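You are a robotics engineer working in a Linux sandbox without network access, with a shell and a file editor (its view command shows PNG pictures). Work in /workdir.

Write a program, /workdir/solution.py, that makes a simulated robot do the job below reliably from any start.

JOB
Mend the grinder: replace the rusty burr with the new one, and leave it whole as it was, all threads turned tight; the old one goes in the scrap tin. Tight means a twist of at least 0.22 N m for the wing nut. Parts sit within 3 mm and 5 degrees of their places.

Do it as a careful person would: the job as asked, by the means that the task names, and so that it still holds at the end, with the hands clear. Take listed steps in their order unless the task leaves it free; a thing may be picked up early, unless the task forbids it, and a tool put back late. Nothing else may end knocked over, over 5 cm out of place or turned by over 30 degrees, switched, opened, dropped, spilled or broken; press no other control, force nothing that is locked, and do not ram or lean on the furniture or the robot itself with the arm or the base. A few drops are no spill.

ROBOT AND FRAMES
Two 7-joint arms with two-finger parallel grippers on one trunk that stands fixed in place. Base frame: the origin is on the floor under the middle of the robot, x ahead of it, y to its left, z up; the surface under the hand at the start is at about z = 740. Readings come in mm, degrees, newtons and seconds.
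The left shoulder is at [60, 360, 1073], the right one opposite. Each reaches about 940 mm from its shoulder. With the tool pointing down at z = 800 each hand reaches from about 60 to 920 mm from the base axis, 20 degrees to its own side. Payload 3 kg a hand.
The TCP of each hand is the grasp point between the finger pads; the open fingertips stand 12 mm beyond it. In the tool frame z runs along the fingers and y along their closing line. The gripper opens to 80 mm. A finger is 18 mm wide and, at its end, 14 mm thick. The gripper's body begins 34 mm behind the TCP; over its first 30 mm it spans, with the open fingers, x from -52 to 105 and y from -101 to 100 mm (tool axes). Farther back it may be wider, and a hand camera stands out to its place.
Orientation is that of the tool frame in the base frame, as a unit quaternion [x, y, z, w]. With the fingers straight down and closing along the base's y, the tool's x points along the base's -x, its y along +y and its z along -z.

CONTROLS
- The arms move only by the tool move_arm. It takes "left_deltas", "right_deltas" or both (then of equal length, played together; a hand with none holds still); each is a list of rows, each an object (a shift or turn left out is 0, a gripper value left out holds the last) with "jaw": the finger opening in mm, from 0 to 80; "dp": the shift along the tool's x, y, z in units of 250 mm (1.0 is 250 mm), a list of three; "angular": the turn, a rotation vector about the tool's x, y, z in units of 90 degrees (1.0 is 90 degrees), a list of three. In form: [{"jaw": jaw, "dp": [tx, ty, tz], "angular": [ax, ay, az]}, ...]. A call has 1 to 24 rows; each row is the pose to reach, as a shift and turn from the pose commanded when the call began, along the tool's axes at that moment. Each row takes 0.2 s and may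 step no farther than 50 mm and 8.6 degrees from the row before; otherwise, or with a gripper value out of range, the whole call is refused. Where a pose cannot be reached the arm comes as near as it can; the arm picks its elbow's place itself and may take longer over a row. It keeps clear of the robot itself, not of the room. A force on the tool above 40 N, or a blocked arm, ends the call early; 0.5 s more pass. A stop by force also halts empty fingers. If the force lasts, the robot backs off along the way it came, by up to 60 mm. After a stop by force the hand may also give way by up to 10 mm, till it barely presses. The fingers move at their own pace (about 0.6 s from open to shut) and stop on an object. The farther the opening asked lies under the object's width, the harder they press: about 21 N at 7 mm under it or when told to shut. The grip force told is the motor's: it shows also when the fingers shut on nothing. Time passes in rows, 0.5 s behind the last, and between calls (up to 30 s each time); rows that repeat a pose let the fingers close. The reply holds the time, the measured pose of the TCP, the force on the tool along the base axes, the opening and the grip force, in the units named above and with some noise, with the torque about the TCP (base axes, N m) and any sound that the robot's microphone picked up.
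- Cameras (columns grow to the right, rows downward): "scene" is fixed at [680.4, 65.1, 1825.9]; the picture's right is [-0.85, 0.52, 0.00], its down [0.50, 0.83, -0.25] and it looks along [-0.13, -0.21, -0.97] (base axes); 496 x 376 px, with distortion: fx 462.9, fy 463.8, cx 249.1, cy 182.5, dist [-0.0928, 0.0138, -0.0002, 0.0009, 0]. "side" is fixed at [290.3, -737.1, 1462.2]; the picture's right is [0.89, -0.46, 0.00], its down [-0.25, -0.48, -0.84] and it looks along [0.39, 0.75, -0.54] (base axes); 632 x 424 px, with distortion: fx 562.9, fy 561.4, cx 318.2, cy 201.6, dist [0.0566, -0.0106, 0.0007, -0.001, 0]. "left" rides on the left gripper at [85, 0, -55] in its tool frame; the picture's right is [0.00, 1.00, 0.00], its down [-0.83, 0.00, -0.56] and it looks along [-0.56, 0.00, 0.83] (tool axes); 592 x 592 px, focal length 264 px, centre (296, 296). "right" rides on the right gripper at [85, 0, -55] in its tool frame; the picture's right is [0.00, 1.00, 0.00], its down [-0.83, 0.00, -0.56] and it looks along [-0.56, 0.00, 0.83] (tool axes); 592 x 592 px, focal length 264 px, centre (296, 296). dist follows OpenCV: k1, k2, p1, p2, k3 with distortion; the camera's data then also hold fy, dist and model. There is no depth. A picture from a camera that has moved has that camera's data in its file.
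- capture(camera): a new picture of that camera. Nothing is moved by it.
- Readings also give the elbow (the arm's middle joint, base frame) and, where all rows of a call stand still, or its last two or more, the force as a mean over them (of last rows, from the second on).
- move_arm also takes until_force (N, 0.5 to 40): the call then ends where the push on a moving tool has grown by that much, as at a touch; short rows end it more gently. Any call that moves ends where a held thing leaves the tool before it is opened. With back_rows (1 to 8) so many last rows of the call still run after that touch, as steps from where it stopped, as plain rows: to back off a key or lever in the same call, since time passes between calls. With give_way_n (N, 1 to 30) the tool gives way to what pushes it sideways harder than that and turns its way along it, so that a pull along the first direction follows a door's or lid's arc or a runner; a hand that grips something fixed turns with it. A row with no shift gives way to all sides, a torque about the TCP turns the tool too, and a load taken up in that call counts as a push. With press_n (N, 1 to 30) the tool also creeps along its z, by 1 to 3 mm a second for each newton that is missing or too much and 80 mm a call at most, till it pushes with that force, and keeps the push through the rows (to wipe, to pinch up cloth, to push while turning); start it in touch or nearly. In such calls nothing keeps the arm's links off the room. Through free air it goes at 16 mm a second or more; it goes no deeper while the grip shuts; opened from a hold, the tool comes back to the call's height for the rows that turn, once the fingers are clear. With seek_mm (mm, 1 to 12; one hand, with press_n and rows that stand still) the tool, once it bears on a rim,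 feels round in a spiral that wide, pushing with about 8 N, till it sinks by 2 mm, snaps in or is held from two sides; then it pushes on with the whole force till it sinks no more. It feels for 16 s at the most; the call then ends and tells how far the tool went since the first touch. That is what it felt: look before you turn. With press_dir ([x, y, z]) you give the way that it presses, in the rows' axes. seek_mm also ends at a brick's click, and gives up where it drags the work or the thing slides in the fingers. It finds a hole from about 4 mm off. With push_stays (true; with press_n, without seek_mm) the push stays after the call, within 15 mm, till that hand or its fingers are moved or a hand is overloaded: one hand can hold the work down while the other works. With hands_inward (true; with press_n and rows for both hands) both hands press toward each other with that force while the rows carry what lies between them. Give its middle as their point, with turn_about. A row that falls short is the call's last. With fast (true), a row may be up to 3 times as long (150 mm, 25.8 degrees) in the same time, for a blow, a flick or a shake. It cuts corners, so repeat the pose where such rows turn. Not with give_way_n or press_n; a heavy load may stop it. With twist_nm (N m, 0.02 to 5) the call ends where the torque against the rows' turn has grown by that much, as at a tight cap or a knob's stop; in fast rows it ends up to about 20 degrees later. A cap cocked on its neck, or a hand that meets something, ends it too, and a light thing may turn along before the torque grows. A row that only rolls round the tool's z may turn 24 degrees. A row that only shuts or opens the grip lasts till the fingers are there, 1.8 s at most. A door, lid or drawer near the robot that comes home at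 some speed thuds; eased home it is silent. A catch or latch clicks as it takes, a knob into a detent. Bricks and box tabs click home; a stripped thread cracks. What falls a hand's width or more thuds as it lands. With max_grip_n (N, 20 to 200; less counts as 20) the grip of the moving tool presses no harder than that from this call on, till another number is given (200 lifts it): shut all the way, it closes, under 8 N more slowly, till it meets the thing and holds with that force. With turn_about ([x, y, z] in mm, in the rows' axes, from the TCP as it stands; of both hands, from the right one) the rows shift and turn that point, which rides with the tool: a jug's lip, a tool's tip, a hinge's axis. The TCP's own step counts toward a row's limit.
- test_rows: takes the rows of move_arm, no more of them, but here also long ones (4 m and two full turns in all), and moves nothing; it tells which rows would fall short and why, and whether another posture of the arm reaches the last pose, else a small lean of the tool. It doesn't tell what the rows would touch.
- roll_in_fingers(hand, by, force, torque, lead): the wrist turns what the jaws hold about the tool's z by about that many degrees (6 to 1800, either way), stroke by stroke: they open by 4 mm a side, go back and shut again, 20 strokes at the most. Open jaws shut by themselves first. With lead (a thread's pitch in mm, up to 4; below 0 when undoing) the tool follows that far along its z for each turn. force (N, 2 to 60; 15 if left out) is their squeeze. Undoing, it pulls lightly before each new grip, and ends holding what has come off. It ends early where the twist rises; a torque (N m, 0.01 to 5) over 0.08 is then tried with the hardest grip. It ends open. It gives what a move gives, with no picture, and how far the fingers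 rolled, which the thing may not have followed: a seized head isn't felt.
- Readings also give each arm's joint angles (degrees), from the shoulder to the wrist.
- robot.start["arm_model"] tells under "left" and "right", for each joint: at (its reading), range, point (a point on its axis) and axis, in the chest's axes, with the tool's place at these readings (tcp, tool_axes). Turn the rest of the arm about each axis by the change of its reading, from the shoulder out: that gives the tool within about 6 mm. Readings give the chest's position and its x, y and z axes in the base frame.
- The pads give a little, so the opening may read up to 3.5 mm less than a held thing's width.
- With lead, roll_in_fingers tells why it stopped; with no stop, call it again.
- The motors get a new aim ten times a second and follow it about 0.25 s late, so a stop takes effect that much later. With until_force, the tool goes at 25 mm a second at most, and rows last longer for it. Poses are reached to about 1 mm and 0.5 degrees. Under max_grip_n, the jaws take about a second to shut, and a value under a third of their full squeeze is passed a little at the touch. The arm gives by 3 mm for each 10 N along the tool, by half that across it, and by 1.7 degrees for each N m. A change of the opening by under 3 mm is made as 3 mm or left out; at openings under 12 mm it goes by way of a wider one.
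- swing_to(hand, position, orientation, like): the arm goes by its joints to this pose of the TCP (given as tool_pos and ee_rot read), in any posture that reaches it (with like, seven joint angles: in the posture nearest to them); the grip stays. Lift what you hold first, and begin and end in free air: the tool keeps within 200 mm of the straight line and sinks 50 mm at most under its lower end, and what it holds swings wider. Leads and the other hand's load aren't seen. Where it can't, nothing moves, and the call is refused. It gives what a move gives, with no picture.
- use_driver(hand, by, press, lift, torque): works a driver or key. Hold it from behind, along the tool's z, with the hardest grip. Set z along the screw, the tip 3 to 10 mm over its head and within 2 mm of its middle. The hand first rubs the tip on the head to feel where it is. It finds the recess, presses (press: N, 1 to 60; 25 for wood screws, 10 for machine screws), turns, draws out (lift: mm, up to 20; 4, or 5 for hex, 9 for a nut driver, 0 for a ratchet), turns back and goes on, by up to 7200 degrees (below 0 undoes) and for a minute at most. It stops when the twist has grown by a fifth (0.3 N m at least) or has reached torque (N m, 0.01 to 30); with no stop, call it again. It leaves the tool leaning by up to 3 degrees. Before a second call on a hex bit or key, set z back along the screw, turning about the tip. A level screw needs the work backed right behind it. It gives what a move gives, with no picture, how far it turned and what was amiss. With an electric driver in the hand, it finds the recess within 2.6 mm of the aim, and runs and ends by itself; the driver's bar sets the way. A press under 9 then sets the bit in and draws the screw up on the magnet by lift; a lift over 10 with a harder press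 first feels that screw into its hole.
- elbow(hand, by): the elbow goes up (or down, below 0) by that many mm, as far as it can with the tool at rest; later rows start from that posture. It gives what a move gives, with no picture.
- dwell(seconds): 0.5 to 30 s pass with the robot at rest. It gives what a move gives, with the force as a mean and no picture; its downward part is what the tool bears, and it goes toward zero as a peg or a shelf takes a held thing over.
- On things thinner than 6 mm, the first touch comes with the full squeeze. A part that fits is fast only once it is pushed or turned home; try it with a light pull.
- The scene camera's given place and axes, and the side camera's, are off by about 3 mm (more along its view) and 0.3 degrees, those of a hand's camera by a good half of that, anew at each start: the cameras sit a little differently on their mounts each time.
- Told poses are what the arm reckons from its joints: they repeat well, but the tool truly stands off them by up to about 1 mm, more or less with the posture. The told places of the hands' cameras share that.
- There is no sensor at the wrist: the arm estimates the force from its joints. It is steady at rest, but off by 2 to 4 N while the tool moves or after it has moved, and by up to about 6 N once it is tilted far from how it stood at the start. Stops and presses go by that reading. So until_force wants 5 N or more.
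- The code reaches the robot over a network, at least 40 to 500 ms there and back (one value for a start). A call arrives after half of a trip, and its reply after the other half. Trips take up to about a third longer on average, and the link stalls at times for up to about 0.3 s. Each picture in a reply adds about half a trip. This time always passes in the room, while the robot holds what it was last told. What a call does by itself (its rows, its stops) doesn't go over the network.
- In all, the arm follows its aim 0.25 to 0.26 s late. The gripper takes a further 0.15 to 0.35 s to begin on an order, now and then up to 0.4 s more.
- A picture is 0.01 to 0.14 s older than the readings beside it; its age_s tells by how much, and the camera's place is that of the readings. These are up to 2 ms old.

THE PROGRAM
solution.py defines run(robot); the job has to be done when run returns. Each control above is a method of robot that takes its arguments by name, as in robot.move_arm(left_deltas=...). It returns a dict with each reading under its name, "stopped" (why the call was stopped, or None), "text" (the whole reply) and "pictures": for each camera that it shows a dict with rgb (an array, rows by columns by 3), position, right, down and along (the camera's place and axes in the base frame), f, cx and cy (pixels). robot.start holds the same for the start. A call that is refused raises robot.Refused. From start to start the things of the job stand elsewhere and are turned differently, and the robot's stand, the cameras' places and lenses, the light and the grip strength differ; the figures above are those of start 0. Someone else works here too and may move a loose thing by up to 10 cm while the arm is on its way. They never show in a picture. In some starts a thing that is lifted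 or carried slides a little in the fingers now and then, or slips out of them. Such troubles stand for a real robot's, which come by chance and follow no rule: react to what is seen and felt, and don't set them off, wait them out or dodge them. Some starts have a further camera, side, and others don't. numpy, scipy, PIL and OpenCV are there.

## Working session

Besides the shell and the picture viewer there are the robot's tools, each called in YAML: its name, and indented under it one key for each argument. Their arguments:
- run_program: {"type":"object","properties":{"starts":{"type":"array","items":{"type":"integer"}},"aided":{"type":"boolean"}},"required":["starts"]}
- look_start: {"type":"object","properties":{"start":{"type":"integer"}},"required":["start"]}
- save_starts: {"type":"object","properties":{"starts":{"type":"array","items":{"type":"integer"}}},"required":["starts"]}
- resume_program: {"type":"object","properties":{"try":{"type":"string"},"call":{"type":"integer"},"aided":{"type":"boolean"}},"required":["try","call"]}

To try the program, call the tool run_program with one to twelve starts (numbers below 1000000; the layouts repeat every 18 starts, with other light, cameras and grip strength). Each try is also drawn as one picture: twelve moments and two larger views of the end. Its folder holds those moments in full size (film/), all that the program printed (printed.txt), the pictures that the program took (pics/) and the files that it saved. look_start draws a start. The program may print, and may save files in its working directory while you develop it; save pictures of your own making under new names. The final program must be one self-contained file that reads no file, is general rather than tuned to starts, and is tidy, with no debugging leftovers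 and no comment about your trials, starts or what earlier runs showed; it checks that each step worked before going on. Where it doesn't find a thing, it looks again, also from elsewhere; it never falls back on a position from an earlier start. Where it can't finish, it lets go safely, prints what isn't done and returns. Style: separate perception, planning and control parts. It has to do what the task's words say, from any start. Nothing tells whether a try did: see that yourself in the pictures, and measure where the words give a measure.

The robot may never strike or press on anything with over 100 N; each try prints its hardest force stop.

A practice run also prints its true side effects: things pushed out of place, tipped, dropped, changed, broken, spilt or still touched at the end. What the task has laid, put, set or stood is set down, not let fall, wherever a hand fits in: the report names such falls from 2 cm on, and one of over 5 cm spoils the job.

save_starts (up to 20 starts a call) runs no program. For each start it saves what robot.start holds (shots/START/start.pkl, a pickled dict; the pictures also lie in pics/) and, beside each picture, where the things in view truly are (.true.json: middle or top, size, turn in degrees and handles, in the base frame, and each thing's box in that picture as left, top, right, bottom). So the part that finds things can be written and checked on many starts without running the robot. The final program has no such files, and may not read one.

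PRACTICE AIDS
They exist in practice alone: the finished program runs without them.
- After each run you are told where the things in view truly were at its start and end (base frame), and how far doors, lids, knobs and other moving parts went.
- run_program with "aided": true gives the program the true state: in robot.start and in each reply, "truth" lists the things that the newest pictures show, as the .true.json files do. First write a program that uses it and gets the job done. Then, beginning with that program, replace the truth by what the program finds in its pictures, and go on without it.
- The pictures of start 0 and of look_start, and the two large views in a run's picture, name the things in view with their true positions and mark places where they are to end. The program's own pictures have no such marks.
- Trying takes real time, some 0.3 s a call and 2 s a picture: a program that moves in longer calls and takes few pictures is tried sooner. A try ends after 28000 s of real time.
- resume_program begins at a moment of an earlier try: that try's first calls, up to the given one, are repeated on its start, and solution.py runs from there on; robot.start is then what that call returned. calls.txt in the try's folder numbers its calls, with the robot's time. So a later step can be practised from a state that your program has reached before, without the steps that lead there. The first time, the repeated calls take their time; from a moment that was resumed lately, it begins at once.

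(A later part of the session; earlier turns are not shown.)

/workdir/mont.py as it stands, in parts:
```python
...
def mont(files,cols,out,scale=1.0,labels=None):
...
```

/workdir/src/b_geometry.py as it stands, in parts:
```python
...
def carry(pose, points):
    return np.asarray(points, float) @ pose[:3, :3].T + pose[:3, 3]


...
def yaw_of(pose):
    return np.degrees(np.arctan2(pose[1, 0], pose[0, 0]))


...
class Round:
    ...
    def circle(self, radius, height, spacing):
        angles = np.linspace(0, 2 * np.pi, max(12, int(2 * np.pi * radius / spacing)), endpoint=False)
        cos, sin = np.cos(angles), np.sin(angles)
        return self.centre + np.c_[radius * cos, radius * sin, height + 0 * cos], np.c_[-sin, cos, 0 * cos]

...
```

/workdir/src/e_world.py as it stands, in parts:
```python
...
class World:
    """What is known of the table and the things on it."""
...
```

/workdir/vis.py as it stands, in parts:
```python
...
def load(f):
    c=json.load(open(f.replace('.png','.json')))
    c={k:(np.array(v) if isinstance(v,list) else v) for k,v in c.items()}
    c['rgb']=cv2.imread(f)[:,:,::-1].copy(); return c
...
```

```bash
cd /workdir; cat tl.py t2.py kin.py dev/lib0.py dev/e7.py
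```

```text
import sys,glob,pickle,cv2,numpy as np
np.set_printoptions(suppress=True,precision=2,linewidth=200)
from mont import mont
from vis import gam
for f in sorted(glob.glob('/workdir/src/[a-h]_*.py')): exec(compile(open(f).read(),f,'exec'))
def ld(f):
    d=pickle.load(open(f,'rb')); d['pic']['rgb']=cv2.imdecode(d['pic']['png'],1); return d
def dat(s,n): return ld(glob.glob(f'/workdir/data/{s}/d{n:02d}_*.pkl')[0])
def toolpose(d):
    T=np.eye(4); T[:3,:3]=Rotation.from_quat(d['q']).as_matrix(); T[:3,3]=d['p']; return T
def campose(p):
    T=np.eye(4); T[:3,:3]=Rotation.from_matrix(np.c_[p['right'],p['down'],p['along']]).as_matrix(); T[:3,3]=p['position']; return T
def tru(d,name):
    for t in d['truth'] or []:
        if (t['name']==name or name!='burr' and name in t['name']) and 'centre' in t: return t
def overlay(view,items,scale=4,box=None,pad=14,g=0.65,screens=(),col=(0,0,255)):
    allp=[]
    for i,(sh,po) in enumerate(items):
        p,_=view.outline(sh,po,[x for j,x in enumerate(items) if j!=i]+list(screens),pixels_apart=2.5)
        allp.append(view.project(carry(po,p)))
    P=np.vstack(allp); H,W=view.image.shape[:2]
    if len(P)==0: P=np.array([[W/2,H/2]])
    if box is None:
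        lo=np.maximum(P.min(0)-pad,0).astype(int); hi=np.minimum(P.max(0)+pad,[W,H]).astype(int)
    else: lo,hi=np.array(box[:2]),np.array(box[2:])
    if scale>30: scale=scale/max(hi-lo)
    im=cv2.resize(gam(view.image[lo[1]:hi[1],lo[0]:hi[0],::-1],g),None,fx=scale,fy=scale,interpolation=cv2.INTER_CUBIC)
    for x,y in (P-lo+0.5)*scale-0.5: cv2.circle(im,(int(round(x*8)),int(round(y*8))),8,col,-1,cv2.LINE_AA,3)
    return im[::-1,::-1].copy()
c_,s_=0.8262,0.5635
NOM=np.eye(4);NOM[:3,:3]=Rotation.from_matrix(np.c_[[0,1,0],[-c_,0,-s_],[-s_,0,c_]]).as_matrix();NOM[:3,3]=85,0,-55
_off={}
def toolat(s,d):
    if s not in _off:
        ds=[dat(s,n) for n in range(4,19)]
        E=[(campose(x['pic']),toolpose(x)@NOM) for x in ds]
        _off[s]=np.median([a[:3,3]-b[:3,3] for a,b in E],0),np.median([rotation_vector(a@inverse(b)) for a,b in E],0)
    C=campose(d['pic']); C=placed(turn(*-_off[s][1])@C,C[:3,3]-_off[s][0])
    return C@inverse(NOM)
def mkview(s,n,mount=NOM):
    d=dat(s,n);p=d['pic'];T=toolat(s,d)
    v=View(p,T@mount); v.tool=T; v.d=d; return v
def piece_shifts(shape,obs,reach=2.0):
    """obs: (view,pose,screens). Per edge piece: how it should move."""
    for si,solid in enumerate(shape.solids+shape.hollows):
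        if isinstance(solid,Round):
            pieces=[(f'rim r{r} z{z}',*solid.circle(r,z,0.7),'rim') for r,z in zip(solid.radii,solid.heights)] if not solid.smooth else []
        else: pieces=[(f'{a} {b}',*[(along_line(a,b,0.7)),np.tile(unit(b-a),(len(along_line(a,b,0.7)),1))],'line') for a,b in solid.creases]
        for name,P,D,kind in pieces:
            if kind=='rim': B=[unit((P-solid.centre)*[1,1,0]),np.tile([0,0,1.],(len(P),1))]
            else: B=[np.tile(e,(len(P),1)) for e in np.eye(3)]
            A=[];y=[];W=[]
            for v,po,scr in obs:
                ok=v.shows(carry(po,P),[(shape,po),*scr])
                if ok.sum()<2: continue
                px,nn=v.normals(carry(po,P[ok]),D[ok]@po[:3,:3].T)
                o,w=v.steps(px,nn,reach); l=w*np.exp(-0.5*(o/1.5)**2); k=l.argmax(1); i=np.arange(len(k))
                A.append(np.transpose([((v.project(carry(po,P[ok]+0.1*b[ok]))-px)*nn).sum(1)*10 for b in B])); y.append(o[i,k]); W.append(w[i,k])
            if not A: continue
            A=np.vstack(A);y=np.concatenate(y);W0=np.concatenate(W);W=W0
            for it in range(5):
                H=A.T@(A*W[:,None])+np.eye(A.shape[1])*0.02*W.sum(); x=np.linalg.solve(H,A.T@(W*y)); r=y-A@x; W=W0/(1+(r/0.5)**2)
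            print(f'  {si} {name:55s} n={len(y):4d} w={W0.mean():.2f} move',x,'rms %.2f'%np.sqrt((W*r*r).sum()/W.sum()))
def rview(d,mount):
    p=d['pic'];T=toolpose(d); v=View(p,T@mount,hand_pieces(T,d['gap'])[:3]); v.tool=T; v.d=d; return v
def err(mount): return np.r_[mount[:3,3],rotation_vector(mount@inverse(CAMERA_MOUNT))]
from tl import *
import time
import tl
_r=refine
def rf(*a,**k):
    p,s=_r(*a,**k); LOG.append(round(float(s),2)); return p,s
tl.refine=rf; tl.SEEN=0.2
ims=[];W={}
for s in map(int,sys.argv[1:]):
    LOG=[]
    ds=[dat(s,n) for n in (1,2,3)]; t=time.time()
    m=calibrate(ds[0]['pic'],ds[0]['gap']); vs=[rview(d,m) for d in ds]
    w=World(); miss=w.survey(vs)
    def T(n): return ([x for x in [tru(d,n) for d in ds+[dat(s,4)]] if x]+[dict(centre=[0,0,0],yaw=0)])[0]
    print(s,[x.name for x in miss],'%.1fs'%(time.time()-t),end=' ')
    if not miss: print('G',w.nut.middle-T('nut')['centre'],'%.1f %.1f'%(yaw_of(w.base.pose),yaw_of(w.crank.pose)),'B',w.new_burr.middle-T('burr')['centre'],'T',w.tin.middle-T('tin')['centre'],'%.1f'%wrap(yaw_of(w.tin.pose)-T('tin')['yaw'],180),'L',w.leaflet.pose[:2,3],'%.0f'%yaw_of(w.leaflet.pose),end='')
    print(LOG,flush=True)
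    ims.append(overlay(vs[2],w.pieces(),1.3,box=(200,200,592,520)))
    pickle.dump(dict(poses={t.name:t.pose for t in w.things},bare=w.bare,table=w.table),open(f'data/{s}/world.pkl','wb'))
mont(ims,3,'v/a.png')
import numpy as np,pickle
from scipy.spatial.transform import Rotation as Rot
class Chain:
    def __init__(s,m,chest):
        s.at=np.array(m['at']);s.rng=np.array(m['range']);s.pt=np.array(m['point'])+chest;s.ax=np.array(m['axis']);s.ax/=np.linalg.norm(s.ax,axis=1)[:,None]
        s.tcp=np.array(m['tcp'])+chest;s.R0=np.array(m['tool_axes']).T
    def fk(s,q):
        R=np.eye(3);t=np.zeros(3);P=[];A=[]
        Rs=Rot.from_rotvec(s.ax*np.radians(q-s.at)[:,None]).as_matrix()
        for i in range(7):
            P.append(R@s.pt[i]+t);A.append(R@s.ax[i])
            R=R@Rs[i];t=P[-1]-R@s.pt[i]
        return R@s.tcp+t,R@s.R0,np.array(P),np.array(A)
    def ik(s,p,Rt,q,n=60):
        q=q.copy()
        for i in range(n):
            x,R,P,A=s.fk(q)
            e=np.r_[(p-x)/300,Rot.from_matrix(Rt@R.T).as_rotvec()]
            J=np.vstack([np.cross(A,x-P).T/300,A.T])
            if np.linalg.norm(e)<1e-3: break
            d=J.T@np.linalg.solve(J@J.T+1e-3*np.eye(6),e)
            d*=min(1,0.2/np.abs(d).max())
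            q=np.clip(q+np.degrees(d),s.rng[:,0],s.rng[:,1])
        return q,np.linalg.norm(e),np.linalg.svd(J)[1][-1],P
if __name__=='__main__':
    np.set_printoptions(suppress=True,precision=0,linewidth=200)
    import sys;sys.path.insert(0,'dev');from lib0 import down
    np.set_printoptions(suppress=True,precision=0,linewidth=200)
    st=pickle.load(open('shots/0/start.pkl','rb'))
    ch=Chain(st['arm_model']['right'],np.array(st['chest position']))
    for G in[(670,-190),(820,-140),(720,10),(520,-240)]:
        for yaw in(-60,30,60,90,120):
            q=ch.ik(np.array([*G,980.]),down(yaw).as_matrix(),ch.at)[0]
            for t in np.linspace(0,55,8): q,e,sv,P=ch.ik(np.array([*G,960.]),down(yaw,t).as_matrix(),q)
            for z in np.linspace(960,819,5): q,e,sv,P=ch.ik(np.array([*G,z]),down(yaw,55).as_matrix(),q)
            print(G,yaw,q,'err %.3f sv %.2f'%(e,sv),'elbow',P[3],'wrist',P[4])
import numpy as np, cv2, pickle
from scipy.spatial.transform import Rotation as Rot
np.set_printoptions(suppress=True, precision=3, linewidth=200)
DOWN = Rot.from_quat([0, 1, 0, 0])
def down(yaw=0.0, pitch=0.0):
    return Rot.from_euler('z', yaw, degrees=True) * Rot.from_euler('y', -pitch, degrees=True) * DOWN

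class Arm:
    def __init__(s, robot, hand):
        s.r, s.h = robot, hand
        s.take(robot.start); s.sync()
    def sync(s):
        s.cp, s.cR = s.p.copy(), s.R
    def take(s, rep):
        s.rep = rep
        s.p = np.array(rep[s.h + '_tool_pos']); s.R = Rot.from_quat(rep[s.h + '_ee_rot'])
        s.gap = rep[s.h + '_finger_gap']; s.F = np.array(rep[s.h + '_ft_force']); s.T = np.array(rep[s.h + '_wrist_torque'])
        return rep
    @property
    def yaw(s):
        y = s.R.apply([0, 1, 0]); return np.degrees(np.arctan2(-y[0], y[1]))
    def log(s, tag='', *names):
        r = s.rep
        extra = [l for l in r['text'].split('\n') if not l.startswith(('time', 'left_', 'right_', 'chest', 'right joints', 'left joints', 'stops so far'))]
        print(f"[{tag}] t={r['time']} p={s.p} e={np.round(s.p-s.cp,1)} yaw={s.yaw:.1f} gap={s.gap} g={r[s.h+'_gripper_force']} F={s.F} T={s.T}", (r['stopped'] or '')[30:90], [e for e in extra if e != r['stopped']] or '', tr(r, *names))
    def rows(s, rows, **kw):
        rep = s.take(s.r.move_arm(**{s.h + '_deltas': rows}, **kw))
        if rep['stopped'] or 'press_n' in kw or 'give_way_n' in kw: s.sync()
        else:
            s.cp = s.cp + s.cR.apply(np.array(rows[-1].get('dp', [0, 0, 0])) * 250)
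            s.cR = s.cR * Rot.from_rotvec(np.array(rows[-1].get('angular', [0, 0, 0])) * 90, degrees=True)
        return rep
    def go(s, p=None, R=None, jaw=None, step=40, astep=8, hold=0, **kw):
        p = s.cp if p is None else np.array(p, float); R = s.cR if R is None else R
        while True:
            d = s.cR.inv().apply(p - s.cp); w = (s.cR.inv() * R).as_rotvec(degrees=True)
            n = max(1, int(np.ceil(max(np.linalg.norm(d) / step, np.linalg.norm(w) / astep))))
            rows = [{'dp': list(d * k / n / 250), 'angular': list(w * k / n / 90)} for k in range(1, min(n, 24) + 1)]
            rows += [dict(rows[-1])] * min(hold, 24 - len(rows))
            if jaw is not None:
                for r in rows: r['jaw'] = jaw
            rep = s.rows(rows, **kw)
            if n <= 24 or rep['stopped']: return rep
    def z(s, z, **kw): return s.go([s.cp[0], s.cp[1], z], **kw)
    def dz(s, z, **kw): return s.go(s.cp + [0, 0, z], **kw)
    def jaw(s, j, **kw): return s.rows([{'jaw': j}], **kw)
    def spin(s, ang, rise=0, step=22.5, **kw):
        n = int(np.ceil(abs(ang) / step))
        return s.rows([{'angular': [0, 0, -i * ang / n / 90], 'dp': [0, 0, -i / n * rise / 250]} for i in range(1, n + 1)], **kw)
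    def cam_at(s, campos, R):
        return s.go(np.array(campos) - R.apply([85, 0, -55]), R)
    def snap(s, tag='', cam=None):
        rep = s.r.capture(camera=cam or s.h); s.crep = rep
        pic = dict(rep['pictures'][cam or s.h]); pic['png'] = cv2.imencode('.png', pic.pop('rgb'))[1]
        s.n = getattr(s, 'n', 0) + 1
        pickle.dump(dict(pic=pic, tag=tag, p=s.p, q=s.R.as_quat(), gap=s.gap, truth=rep.get('truth')), open(f'd{s.n:02d}_{tag}.pkl', 'wb'))

def truth(rep, name):
    for t in rep.get('truth') or []:
        if (t['name'] == name or name != 'burr' and name in t['name']) and 'centre' in t: return t
def ptruth(rep):
    for t in rep.get('truth') or []:
        print('     ', {k: v for k, v in t.items() if k != 'box'})
def tr(rep, *names):
    return ' | '.join(f"{n}: {t['centre']} yaw {t['yaw']} tilt {t['tilt']}" for n in names for t in [truth(rep, n)] if t)
def fw(yaw): return np.array([np.cos(np.radians(yaw)), np.sin(np.radians(yaw)), 0])
Z = np.array([0, 0, 1.])
def run(robot):
    a = Arm(robot, 'right')
    def C(n):
        t = truth(a.crep, n); return np.array(t['centre'])
    def xy(p, z): return np.array([p[0], p[1], z])
    def carry(p, R=None, **kw): a.go(p, R, step=25, astep=5, **kw)
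    def put(p, R, z, tag, jaw):
        carry(xy(p, a.cp[2]), R); carry(xy(p, z + 10)); a.z(z - 6, step=1.5, until_force=6); a.log('set', tag); a.jaw(jaw); a.z(z + 50); a.snap('table_' + tag)
    def take(tag, R, dz, jaw, off=(0, 0, 0)):
        a.z(max(a.cp[2], 970)); p = park[tag]; a.go(xy(p, a.cp[2]), R, jaw=jaw); a.z(880); a.snap('far_' + tag); p = C(tag) + off
        a.go(xy(p, 880)); a.z(p[2] + dz + 25); a.z(p[2] + dz, step=10); a.jaw(0); a.log('take', tag)
    def over(tag, z, R=None, off=(0, 0, 0)):
        carry(xy(a.cp, z + 12)); carry(xy(G + (a.cp - park[tag]) * 0, z + 12), R); a.snap('over_' + tag)
        c = C(tag) + off; a.go(a.cp + xy(G - c, -12)); a.snap('over2_' + tag); a.log('over', tag)
        return c[2] - 12 - a.cp[2]
    G = xy(truth(robot.start, 'nut')['centre'], 0); N = xy(truth(robot.start, 'burr')['centre'], 0)
    T = xy([t for t in robot.start['truth'] if 'top' in t][0]['top'], 0)
    park = dict(bell=G + [-180, -30, 0], runner=G + [30, -230, 0], crank=G + [-110, -280, 0], bush=G + [-200, -200, 0], nut=G + [-280, -200, 0], burr=N)
    a.go([480, -330, 1100], down(0, -20)); a.snap('survey'); a.go(xy(G, 1100) - [120, 0, 0], down(0, -10)); a.snap('survey'); a.snap('scene', 'scene')
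    a.go([450, -330, 900], down(0, -20)); a.snap('fingers'); a.jaw(20); a.snap('fingers'); a.z(1000); a.jaw(60)
    a.go(xy(G, 1000), down(0)); a.snap('whole')
    for y in (0, 90, 180, -90):
        if y == -90: a.spin(-180)
        a.go(xy(G, 965), down(y)); a.snap('whole')
    a.go(xy(G, 965), down(0)); a.z(935, step=15)
    for k in range(14):
        a.jaw(0); a.spin(180, 0.75)
        if k >= 11:
            a.dz(3, hold=2); a.log('pull', 'nut')
            if a.p[2] - a.cp[2] > -1.3: break
            a.dz(-3)
        a.jaw(58); a.spin(-180)
    a.z(985, step=10); a.spin(-180); a.snap('held_nut'); put(park['nut'], down(0), 762, 'nut', 60)
    a.z(980); a.go(xy(G, 980), down(0), jaw=45); a.z(955); a.snap('on_bush'); a.z(918.5, step=15); a.jaw(0); a.z(980, step=15); a.snap('held_bush'); put(park['bush'], down(0), 753, 'bush', 45)
    a.z(980); a.go(xy(G, 980), down(-90), jaw=45); a.z(945); a.snap('on_crank'); a.z(904, step=15); a.jaw(0); a.z(950, step=10); a.snap('held_crank'); put(park['crank'], down(-90), 754, 'crank', 45)
    a.z(980); a.go(xy(G, 980), down(0), jaw=75); a.go(xy(G, 980), down(90, 45)); a.go(xy(G, 920) - 40 * fw(90)); a.snap('on_bell'); a.z(873); a.go(xy(G, 873), step=10, until_force=8); a.jaw(0); a.log('bell', 'bell'); print(a.rep['right_joint angles'])
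    a.z(1010, step=15); a.snap('held_bell'); put(park['bell'], down(90, 45), 813, 'bell', 75); print(a.rep['right_joint angles'])
    a.z(980); a.go(xy(G, 980), down(0, 0), jaw=35); a.z(945); a.snap('on_runner'); a.z(905, step=15); a.jaw(0); a.z(1020, step=15); a.snap('held_runner'); put(park['runner'], down(0), 828, 'runner', 35)
    a.z(980); a.go(xy(G, 980), down(0), jaw=72); a.z(950); a.snap('on_rusty'); a.go(xy(G, 960) - 50 * fw(90), down(90, 56)); a.z(870); a.snap('on_rusty'); a.go(xy(G, 850) - 4 * fw(90)); a.z(819, step=5, until_force=8); a.jaw(0); a.log('rusty', 'rusty'); print(a.rep['right_joint angles'])
    a.z(945, step=10, until_force=12); a.snap('held_rusty'); carry(xy(T, 945), down(55, 32)); a.z(790); a.z(764, step=2, until_force=6); a.log('tin', 'rusty'); a.jaw(66); a.z(860); a.snap('tin')
    y = np.degrees(np.arctan2(*(G - N)[1::-1])); y = y if y > -100 else y + 360
    take('burr', down(-70), 6.5, 72); carry(xy(a.cp, 870)); carry(xy(park['bell'], 870)); a.snap('held_burr'); B = C('bell'); a.go(a.cp + xy(B - C('burr'), -25)); a.z(828, step=1.5, until_force=6); a.jaw(72); a.z(880); a.snap('stand')
    B = C('burr'); a.z(960); a.go(R=down(0)); a.go(xy(B, 960) - 30 * fw(90), down(90, 56)); a.z(900); a.snap('stand'); a.go(xy(B, 860) - 4 * fw(90)); a.z(837, step=4, until_force=8); a.jaw(0); a.log('regrip', 'burr')
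    d = over('burr', 945); a.z(915, step=1.5, until_force=6); a.log('on', 'burr')
    if a.rep['stopped']: return
    a.z(828, step=5, until_force=8); a.z(812, step=1.5, until_force=6); a.log('seat', 'burr'); a.jaw(72); a.z(850); a.go(a.cp - 45 * fw(90)); a.z(870); a.snap('on_burr')
    take('runner', down(0), 43.5, 35); d = over('runner', 1016); a.z(1000, step=1.5, until_force=6); a.log('on', 'runner')
    if a.rep['stopped']: return
    a.z(912, step=5, until_force=8); a.z(898, step=1.5, until_force=8); a.log('seat', 'runner'); a.jaw(35)
    take('bell', down(90, 45), 32, 75); d = over('bell', 1005); a.z(890, step=8, until_force=8); a.snap('low_bell'); a.z(866, step=1.5, until_force=8); a.log('seat', 'bell'); a.jaw(75); a.go(a.cp - 40 * fw(90) + 10 * Z); a.snap('on_bell')
    take('crank', down(-90), -11, 45, (0, 33.3, 0)); d = over('crank', 940, off=(0, 33.3, 0)); a.z(912, step=5, until_force=6); a.snap('low_crank'); a.z(898, step=1.5, until_force=6); a.log('seat', 'crank')
    if a.p[2] > 910: return
    a.jaw(45)
    take('bush', down(0), 9, 45); d = over('bush', 940); a.z(912, step=1.5, until_force=6); a.log('seat', 'bush', 'crank'); a.jaw(45)
    take('nut', down(truth(a.crep, 'nut')['yaw'] % 180 - 90 if truth(a.crep, 'nut') else 0), 11, 60); d = over('nut', 955, down(0)); a.spin(180); a.snap('over3_nut'); a.go(a.cp + xy(G - C('nut'), 0))
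    a.z(936, step=1, until_force=5); a.log('touch', 'nut'); z = a.p[2]
    for k in range(18):
        a.go(xy(G, z - 0.8), down(180)); a.jaw(0)
        a.spin(-180, -0.75, step=15, twist_nm=0.35); a.log('turn', 'nut', 'crank'); z -= 0.75
        if a.rep['stopped']: break
        a.jaw(58); a.spin(180)
    a.rows([{}, {}, {}]); a.log('rest', 'nut', 'crank')
    a.jaw(58); a.log('open', 'nut', 'crank'); a.z(980); a.snap('end')
```

View /workdir/start0/pics/000_side.png

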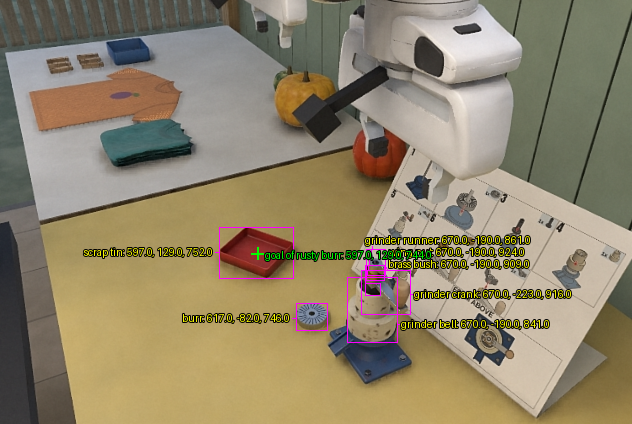

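```bash
cd /workdir; cat dev/e10.py; cat dm.py hp.py mont.py; ls runs | tail -30; ls data/0; python3 -c "
import pickle
s=pickle.load(open('shots/0/start.pkl','rb'))
print(s.keys()); print(s['arm_model'])"
```

```text
def run(robot):
    a = Arm(robot, 'right'); l = Arm(robot, 'left')
    l.go([430, 560, 1150], down(0))
    a.go([520, -330, 1120], down(0), hold=2); a.snap('survey')
    a.go([520, -80, 1120], down(0), jaw=20, hold=2); a.snap('survey')
    a.go([500, 120, 1120], down(0), jaw=80, hold=2); a.snap('survey')
    a.snap('scene', 'scene')
import sys,glob,pickle,cv2,numpy as np
from mont import mont
from vis import gam
def ld(f):
    d=pickle.load(open(f,'rb')); d['pic']['rgb']=cv2.imdecode(d['pic']['png'],1); return d
if __name__=='__main__':
    s=sys.argv[1]; a,b=int(sys.argv[2]),int(sys.argv[3]); sc=float(sys.argv[4]); cols=int(sys.argv[5])
    fs=[f for f in sorted(glob.glob(f'data/{s}/d*.pkl')) if a<=int(f.split('/')[-1][1:].split('_')[0])<=b]
    ims=[ld(f)['pic']['rgb'][::-1,::-1,::-1].copy() for f in fs]
    if len(sys.argv)>6:
        y0,y1,x0,x1=map(int,sys.argv[6:10]); ims=[i[y0:y1,x0:x1].copy() for i in ims]
    mont(ims,cols,'v/a.png',sc,[f.split('/')[-1] for f in fs])
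import sys
from vis import *
# hp.py run first last [scale cols crop]
d=glob.glob('runs/%s_*'%sys.argv[1])[0]
fs=[f for f in sorted(glob.glob(d+'/pics/*.png')) if int(sys.argv[2])<=int(f.split('/')[-1].split('_')[0])<=int(sys.argv[3])]
sc=float(sys.argv[4]); cols=int(sys.argv[5]); y0,y1,x0,x1=map(int,sys.argv[6:10]) if len(sys.argv)>6 else (70,450,120,472)
ims=[]
for f in fs:
    im=cv2.imread(f)
    if 'right' in f or 'left' in f: im=im[::-1,::-1][y0:y1,x0:x1]
    else: im=cv2.resize(im,(x1-x0,(x1-x0)*im.shape[0]//im.shape[1]))
    ims.append(gam(im,0.8))
mont(ims,cols,'v/a.png',sc,[f.split('/')[-1] for f in fs])
import sys,cv2,numpy as np
def mont(files,cols,out,scale=1.0,labels=None):
    ims=[cv2.imread(f) if isinstance(f,str) else f for f in files]
    ims=[cv2.resize(i,None,fx=scale,fy=scale,interpolation=cv2.INTER_AREA if scale<1 else cv2.INTER_CUBIC) for i in ims]
    h=max(i.shape[0] for i in ims);w=max(i.shape[1] for i in ims)
    rows=(len(ims)+cols-1)//cols
    M=np.zeros((rows*h,cols*w,3),np.uint8)
    for k,i in enumerate(ims):
        r,c=divmod(k,cols)
        M[r*h:r*h+i.shape[0],c*w:c*w+i.shape[1]]=i
        lab=labels[k] if labels else (files[k].replace('/pics','') if isinstance(files[k],str) else str(k))
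        cv2.putText(M,lab[-40:],(c*w+3,r*h+14),0,0.45,(0,0,0),3);cv2.putText(M,lab[-40:],(c*w+3,r*h+14),0,0.45,(255,255,255),1)
    cv2.imwrite(out,M)
if __name__=='__main__':
    mont(sys.argv[4:],int(sys.argv[2]),sys.argv[1],float(sys.argv[3]))
005_start0
006_start0
007_start0
008_start0
009_start0
009_start1
009_start2
010_start0
010_start2
011_start0
011_start1
011_start2
012_start18
012_start19
012_start20
012_start21
012_start22
012_start23
012_start24
012_start25
012_start26
012_start27
012_start28
012_start29
013_start30
013_start31
013_start32
013_start33
013_start34
013_start35
d01_survey.pkl
d02_survey.pkl
d03_scene.pkl
d04_fingers.pkl
d05_fingers.pkl
d06_whole.pkl
d07_whole.pkl
d08_whole.pkl
d09_whole.pkl
d10_whole.pkl
d11_held_nut.pkl
d12_table_nut.pkl
d13_on_bush.pkl
d14_held_bush.pkl
d15_table_bush.pkl
d16_on_crank.pkl
d17_held_crank.pkl
d18_table_crank.pkl
d19_on_bell.pkl
d20_held_bell.pkl
d21_table_bell.pkl
d22_on_runner.pkl
d23_held_runner.pkl
d24_table_runner.pkl
d25_on_rusty.pkl
d26_on_rusty.pkl
d27_held_rusty.pkl
d28_tin.pkl
d29_far_burr.pkl
d30_held_burr.pkl
d31_stand.pkl
d32_stand.pkl
d33_over_burr.pkl
d34_over2_burr.pkl
d35_on_burr.pkl
d36_far_runner.pkl
d37_over_runner.pkl
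d38_over2_runner.pkl
d39_far_bell.pkl
d40_over_bell.pkl
d41_over2_bell.pkl
d42_low_bell.pkl
d43_on_bell.pkl
d44_far_crank.pkl
d45_over_crank.pkl
d46_over2_crank.pkl
d47_low_crank.pkl
dict_keys(['stopped', 'text', 'time', 'left_tool_pos', 'left_ee_rot', 'left_ft_force', 'left_wrist_torque', 'left_finger_gap', 'left_gripper_force', 'left_joint angles', 'left_elbow', 'right_tool_pos', 'right_ee_rot', 'right_ft_force', 'right_wrist_torque', 'right_finger_gap', 'right_gripper_force', 'right_joint angles', 'right_elbow', 'chest position', 'chest axes', 'pictures', 'arm_model'])
{'left': {'at': [14.39, 14.54, 5.37, 82.85, -1.4, 82.65, 19.8], 'range': [[-164.0, 164.0], [-99.0, 99.0], [-164.0, 164.0], [6.0, 174.0], [-164.0, 164.0], [-33.0, 179.0], [-209.0, 119.0]], 'point': [[60.0, 360.0, 0.0], [60.0, 360.0, 0.0], [136.9, 340.3, 305.9], [212.0, 313.0, 285.2], [581.0, 182.5, 318.0], [581.0, 182.5, 318.0], [663.8, 152.9, 211.0]], 'axis': [[0.0, 0.0, -1.0], [0.2485, 0.9686, 0.0], [-0.2432, 0.0624, -0.968], [0.3352, 0.9419, -0.0235], [-0.9334, 0.3354, 0.1277], [0.3382, 0.9411, 0.0008], [-0.0005, -0.0007, 1.0]], 'slides': [False, False, False, False, False, False, False], 'tcp': [663.9, 152.9, 111.0], 'tool_axes': [[-1.0, -0.0005, -0.0005], [-0.0005, 1.0, 0.0007], [0.0005, 0.0007, -1.0]]}, 'right': {'at': [-0.1, -8.8, -0.14, 108.64, -0.01, 80.09, -0.32], 'range': [[-164.0, 164.0], [-99.0, 99.0], [-164.0, 164.0], [6.0, 174.0], [-164.0, 164.0], [-33.0, 179.0], [-209.0, 119.0]], 'point': [[60.0, -360.0, 0.0], [60.0, -360.0, 0.0], [11.7, -359.9, 312.3], [93.2, -360.3, 324.9], [485.6, -361.9, 340.6], [485.6, -361.9, 340.6], [573.8, -362.3, 233.7]], 'axis': [[0.0, 0.0, 1.0], [0.0018, 1.0, 0.0], [-0.153, 0.0003, 0.9882], [0.0042, 1.0, 0.0004], [0.9853, -0.0041, -0.1709], [0.0042, 1.0, 0.0002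], [0.0012, 0.0002, -1.0]], 'slides': [False, False, False, False, False, False, False], 'tcp': [573.9, -362.3, 133.7], 'tool_axes': [[-1.0, -0.0014, -0.0012], [-0.0014, 1.0, 0.0002], [0.0012, 0.0002, -1.0]]}}
```

```bash
cd /workdir; python3 dm.py 0 6 35 0.62 6 60 460 96 496; ls data/0 | tail -12; ls runs/011_start0; cat runs/011_start0/printed.txt | cut -c1-260 | head -50
```

```text
d36_far_runner.pkl
d37_over_runner.pkl
d38_over2_runner.pkl
d39_far_bell.pkl
d40_over_bell.pkl
d41_over2_bell.pkl
d42_low_bell.pkl
d43_on_bell.pkl
d44_far_crank.pkl
d45_over_crank.pkl
d46_over2_crank.pkl
d47_low_crank.pkl
calls.txt
film
film.png
pics
printed.txt
solution.py
[loose] t=6.7 p=[ 670.5 -190.1  934.9] e=[ 0.5 -0.1 -0.1] yaw=90.1 gap=45.5 g=21.2 F=[ 1.  -1.   0.4] T=[ 0.17 -0.03  0.14]   nut: [670.0, -190.0, 924.0] yaw 0.0 tilt 0
[between] t=12.5 p=[ 670.3 -190.   933.5] e=[ 0.3 -0.  -0.5] yaw=-180.0 gap=31.4 g=0.0 F=[ 0.2 -0.7  1.2] T=[ 0.24 -0.13  0.06]   nut: [670.0, -190.0, 924.0] yaw 0.0 tilt 0
80/-49/g32:0.11(0.00) 77/-52/g32:0.11(0.01) 74/-55/g32:-0.01(0.01) 71/-58/g32:0.05(0.00) 68/-61/g32:-0.07(0.00) 65/-64/g32:0.01(0.01) 62/-67/g32:0.04(0.01) 59/-70/g32:0.02(0.00) 56/-73/g32:-0.06(0.00) 53/-76/g32:-0.04(0.00) 50/-79/g32:-0.02(0.00) 47/-81/g32:0.
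[end] t=185.7 p=[ 670.3 -190.   933.5] e=[ 0.3 -0.  -0.5] yaw=8.9 gap=34.6 g=4.9 F=[ 1.3 -1.3 -0.1] T=[ 0.44 -0.01  0.41]   nut: [670.0, -190.0, 924.0] yaw -117.0 tilt 0 | bush: [670.0, -189.0, 909.0] yaw -91.0 tilt 0 | crank: [670.0, -223.0, 916.0] yaw -91.0 
[end] t=187.7 p=[ 670.2 -190.6  979.8] e=[ 0.2 -0.6 -0.2] yaw=37.9 gap=32.3 g=0.0 F=[ 0.6  1.3 -0.4] T=[-0.08 -0.01  0.01]   nut: [670.0, -190.0, 924.0] yaw -117.0 tilt 0 | bush: [670.0, -189.0, 909.0] yaw -91.0 tilt 0 | crank: [670.0, -223.0, 916.0] yaw -91.0
```

View /workdir/v/a.png

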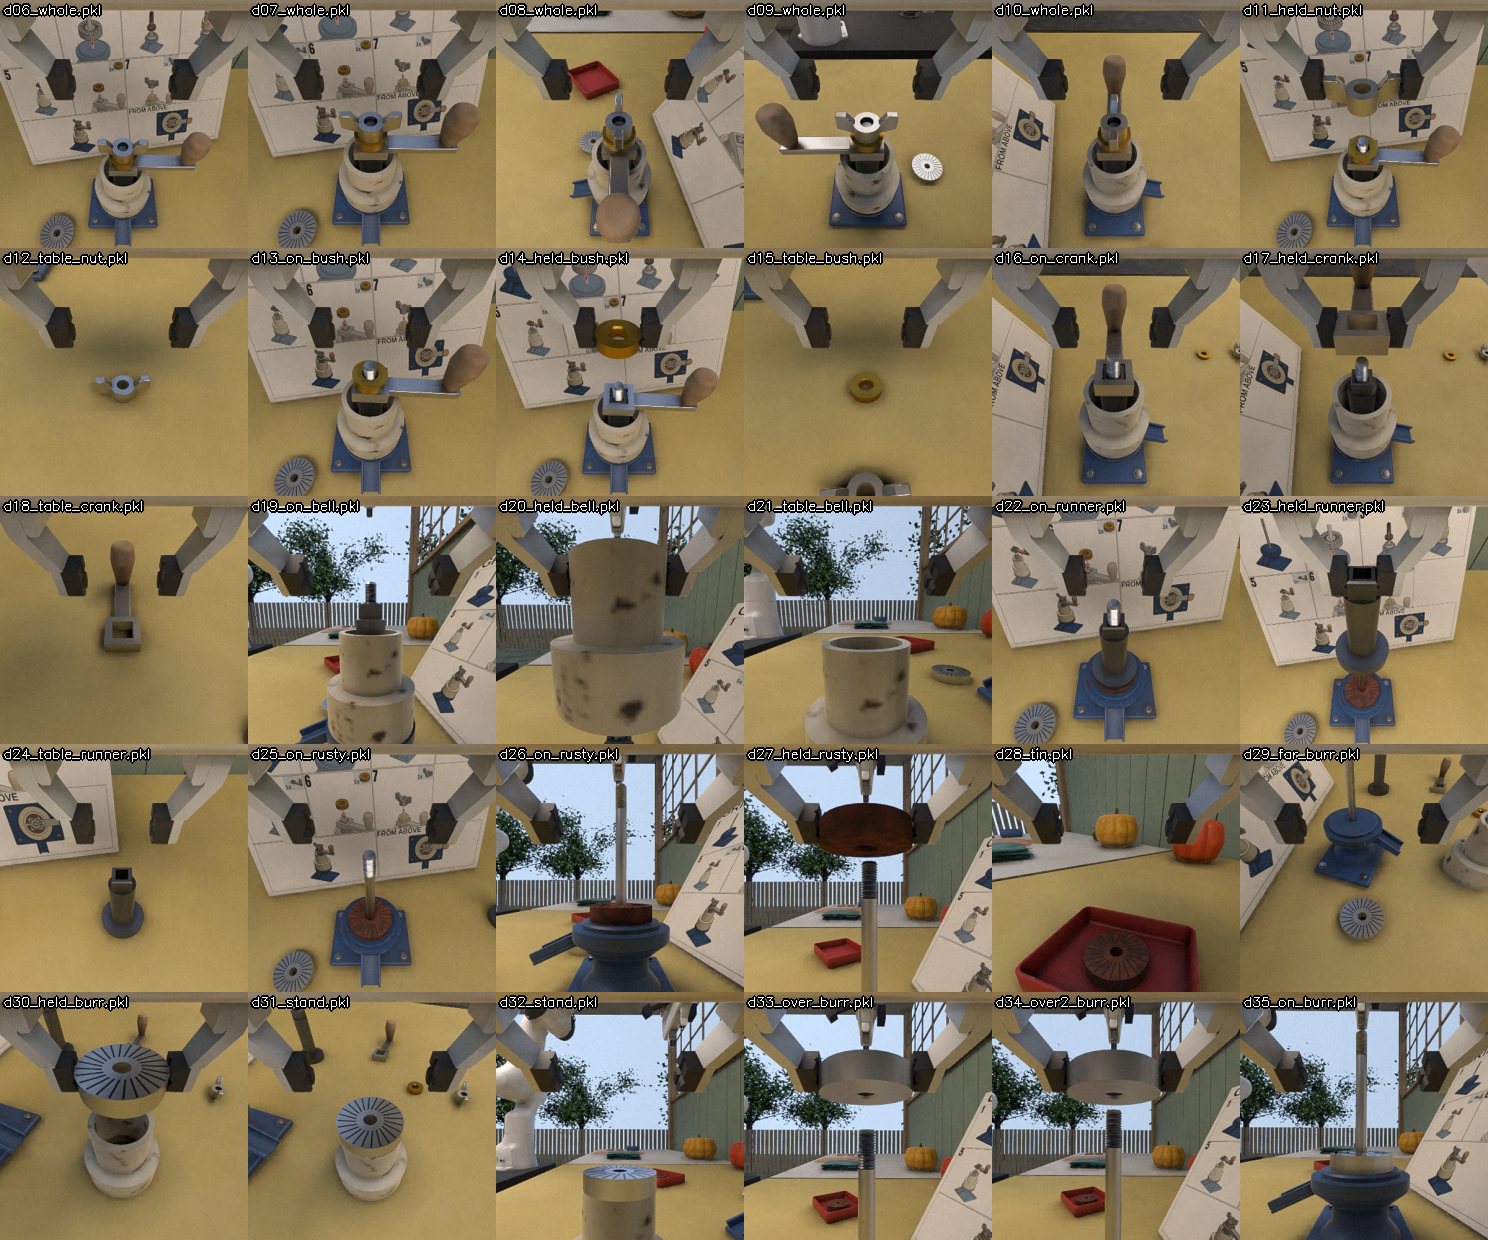

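```bash
cd /workdir; cat dev/e9.py; cat runs/011_start0/printed.txt | cut -c1-2500 | head -8;  head -20 runs/011_start0/calls.txt | cut -c1-200
```

```text
def run(robot):
    a = Arm(robot, 'right')
    G = np.array(truth(robot.start, 'nut')['centre'])
    a.go([G[0], G[1], 980], down(0), jaw=58); a.z(935, step=15); a.jaw(0)
    def rd(n=6):
        v = []
        for i in range(n):
            a.rows([{}, {}]); v.append(a.T[2])
            ex = [l for l in a.rep['text'].split('\n') if not l.startswith(('time', 'left', 'right', 'chest'))]
            if ex: print(ex)
        return f"{a.yaw:.0f}/{truth(a.rep, 'nut')['yaw']:.0f}/g{a.gap:.0f}:{np.mean(v):.2f}({np.std(v):.2f})"
    a.spin(90); a.log('loose', 'nut')
    if robot.start['right_tool_pos'][0] > 550:
        a.jaw(58); a.z(955); a.jaw(32); a.spin(90); a.z(934, step=10); a.log('between', 'nut')
        a.spin(-100, step=8); out = [rd()]
        for k in range(24):
            a.spin(-3); out.append(rd())
            ex = [l for l in a.rep['text'].split('\n') if not l.startswith(('time', 'left', 'right', 'chest'))]
        print(' '.join(out))
        a.log('end', 'nut', 'bush', 'crank'); a.spin(30)
    else:
        a.take(robot.roll_in_fingers(hand='right', by=200, force=15, torque=0.3, lead=1.5)); a.sync(); a.log('roll', 'nut'); print(a.rep.keys())
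        a.take(robot.dwell(seconds=2)); print(a.rep['text'][-600:])
    a.z(980); a.log('end', 'nut', 'bush', 'crank')
[loose] t=6.7 p=[ 670.5 -190.1  934.9] e=[ 0.5 -0.1 -0.1] yaw=90.1 gap=45.5 g=21.2 F=[ 1.  -1.   0.4] T=[ 0.17 -0.03  0.14]   nut: [670.0, -190.0, 924.0] yaw 0.0 tilt 0
[between] t=12.5 p=[ 670.3 -190.   933.5] e=[ 0.3 -0.  -0.5] yaw=-180.0 gap=31.4 g=0.0 F=[ 0.2 -0.7  1.2] T=[ 0.24 -0.13  0.06]   nut: [670.0, -190.0, 924.0] yaw 0.0 tilt 0
80/-49/g32:0.11(0.00) 77/-52/g32:0.11(0.01) 74/-55/g32:-0.01(0.01) 71/-58/g32:0.05(0.00) 68/-61/g32:-0.07(0.00) 65/-64/g32:0.01(0.01) 62/-67/g32:0.04(0.01) 59/-70/g32:0.02(0.00) 56/-73/g32:-0.06(0.00) 53/-76/g32:-0.04(0.00) 50/-79/g32:-0.02(0.00) 47/-81/g32:0.03(0.00) 44/-84/g32:0.01(0.00) 41/-87/g32:-0.03(0.01) 38/-90/g32:-0.04(0.01) 35/-93/g32:-0.05(0.02) 33/-95/g32:0.02(0.02) 29/-98/g32:0.12(0.03) 26/-106/g32:-0.06(0.11) 23/-106/g32:-0.04(0.01) 20/-106/g34:0.21(0.03) 18/-109/g34:0.40(0.06) 15/-111/g34:0.38(0.05) 12/-114/g34:0.46(0.07) 9/-117/g35:0.52(0.09)
[end] t=185.7 p=[ 670.3 -190.   933.5] e=[ 0.3 -0.  -0.5] yaw=8.9 gap=34.6 g=4.9 F=[ 1.3 -1.3 -0.1] T=[ 0.44 -0.01  0.41]   nut: [670.0, -190.0, 924.0] yaw -117.0 tilt 0 | bush: [670.0, -189.0, 909.0] yaw -91.0 tilt 0 | crank: [670.0, -223.0, 916.0] yaw -91.0 tilt 1
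[end] t=187.7 p=[ 670.2 -190.6  979.8] e=[ 0.2 -0.6 -0.2] yaw=37.9 gap=32.3 g=0.0 F=[ 0.6  1.3 -0.4] T=[-0.08 -0.01  0.01]   nut: [670.0, -190.0, 924.0] yaw -117.0 tilt 0 | bush: [670.0, -189.0, 909.0] yaw -91.0 tilt 0 | crank: [670.0, -223.0, 916.0] yaw -91.0 tilt 1
1 2.2 s move_arm
2 3.4 s move_arm
3 5.3 s move_arm
4 6.7 s move_arm
5 7.9 s move_arm
6 8.7 s move_arm
7 9.9 s move_arm
8 11.3 s move_arm
9 12.5 s move_arm
10 15.7 s move_arm
11 16.7 s move_arm
12 17.7 s move_arm
13 18.7 s move_arm
14 19.7 s move_arm
15 20.7 s move_arm
16 21.7 s move_arm
17 22.5 s move_arm
18 23.5 s move_arm
19 24.5 s move_arm
20 25.5 s move_arm
```

```bash
cd /workdir; cat > t.py <<'E'
from tl import *
ims=[]
for s in range(18,36):
    W=pickle.load(open(f'data/{s}/world.pkl','rb')); st=pickle.load(open(f'shots/{s-18}/start.pkl','rb'))
    P=W['poses']; f=lambda n:'(%4.0f,%4.0f) r%3.0f'%(*P[n][:2,3],np.hypot(*(P[n][:2,3]-[60,-360])))
    print(s-18,'G',f('grinder'),'B',f('new burr'),'T',f('scrap tin'),'%4.0f'%yaw_of(P['scrap tin']),'R',np.round(st['right_tool_pos']),'L',np.round(st['left_tool_pos']),np.round(st['chest position']))
    im=np.dstack([W['bare']*200]*3).astype(np.uint8)
    w=World()
    for t in w.things:
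        if P[t.name] is not None:
            c=((carry(P[t.name],t.shape.skin)[:,:2]-w.CORNER)/5).astype(int); c=np.clip(c,0,[199,299]); im[c[:,0],c[:,1]]=(0,0,255)
    for r in (540,740): cv2.circle(im,(int((-360+800)/5),int((60-150)/5)),r//5,(0,200,0),1)
    ims.append(im[::-1,::-1].copy())
mont(ims,5,'v/a.png')
E
python3 t.py
```

```text
0 G ( 672,-190) r635 B ( 619, -83) r624 T ( 599, 127) r726  123 R [ 574. -362. 1207.] L [ 664.  153. 1184.] [   0.    0. 1073.]
1 G ( 720,-188) r682 B ( 673, -57) r684 T ( 662, 112) r765   87 R [ 471. -319. 1197.] L [ 581.   81. 1194.] [   0.    0. 1073.]
2 G ( 671,-139) r650 B ( 588, -50) r612 T ( 723, 161) r843   69 R [ 607. -320. 1182.] L [ 636.  209. 1114.] [   0.    0. 1073.]
3 G ( 673,-139) r652 B ( 663,   0) r702 T ( 674, 150) r798  123 R [ 560. -285. 1145.] L [ 588.  223. 1155.] [  -0.    0. 1073.]
4 G ( 721, -88) r715 B ( 698,-276) r644 T ( 601, 116) r721   24 R [ 528. -337. 1129.] L [ 632.  196. 1148.] [  -0.    0. 1073.]
5 G ( 671,-140) r649 B ( 787,-152) r756 T ( 749, 173) r871   51 R [ 576. -297. 1203.] L [ 534.  184. 1158.] [  -0.    0. 1073.]
6 G ( 671,-191) r634 B ( 533,-215) r495 T ( 780, 107) r858   91 R [ 546. -361. 1164.] L [ 535.  140. 1159.] [  -0.   -0. 1073.]
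7 G ( 722,-191) r683 B ( 568, -90) r575 T ( 680, 142) r798   85 R [ 542. -286. 1212.] L [ 520.  106. 1165.] [   0.   -0. 1073.]
8 G ( 722,  10) r758 B ( 626,-137) r609 T ( 665, 218) r837   72 R [ 531. -234. 1192.] L [ 574.  232. 1190.] [  -0.   -0. 1073.]
9 G ( 772,-141) r745 B ( 749,  -1) r777 T ( 762, 180) r885   99 R [ 642. -271. 1142.] L [ 552.  233. 1215.] [   0.   -0. 1073.]
10 G ( 721,-189) r682 B ( 805,-141) r777 T ( 755,  95) r831   99 R [ 533. -348. 1173.] L [ 536.  122. 1186.] [   0.    0. 1073.]
11 G ( 822,-138) r794 B ( 613,-136) r597 T ( 759,  -0) r786   11 R [ 548. -272. 1125.] L [ 608.  136. 1194.] [   0.    0. 1073.]
12 G ( 670,-191) r634 B ( 608, -72) r619 T ( 778,  81) r842  114 R [ 514. -283. 1154.] L [ 521.  153. 1120.] [   0.   -0. 1073.]
13 G ( 771, -40) r780 B ( 770,-170) r735 T ( 632, 193) r796   60 R [ 497. -197. 1171.] L [ 646.  183. 1214.] [   0.   -0. 1073.]
14 G ( 672,-140) r650 B ( 587,  32) r657 T ( 724,  58) r785   97 R [ 459. -325. 1194.] L [ 536.  159. 1113.] [  -0.    0. 1073.]
15 G ( 720,  10) r756 B ( 650,-131) r633 T ( 646, 280) r867   77 R [ 622. -168. 1173.] L [ 502.  211. 1178.] [  -0.    0. 1073.]
16 G ( 672,-240) r624 B ( 517,-106) r523 T ( 646, -86) r647   79 R [ 407. -395. 1150.] L [ 553.   23. 1176.] [  -0.   -0. 1073.]
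17 G ( 671,-190) r634 B ( 506,-162) r488 T ( 684,  18) r729    1 R [ 517. -435. 1125.] L [ 334.   37. 1145.] [  -0.   -0. 1073.]
```

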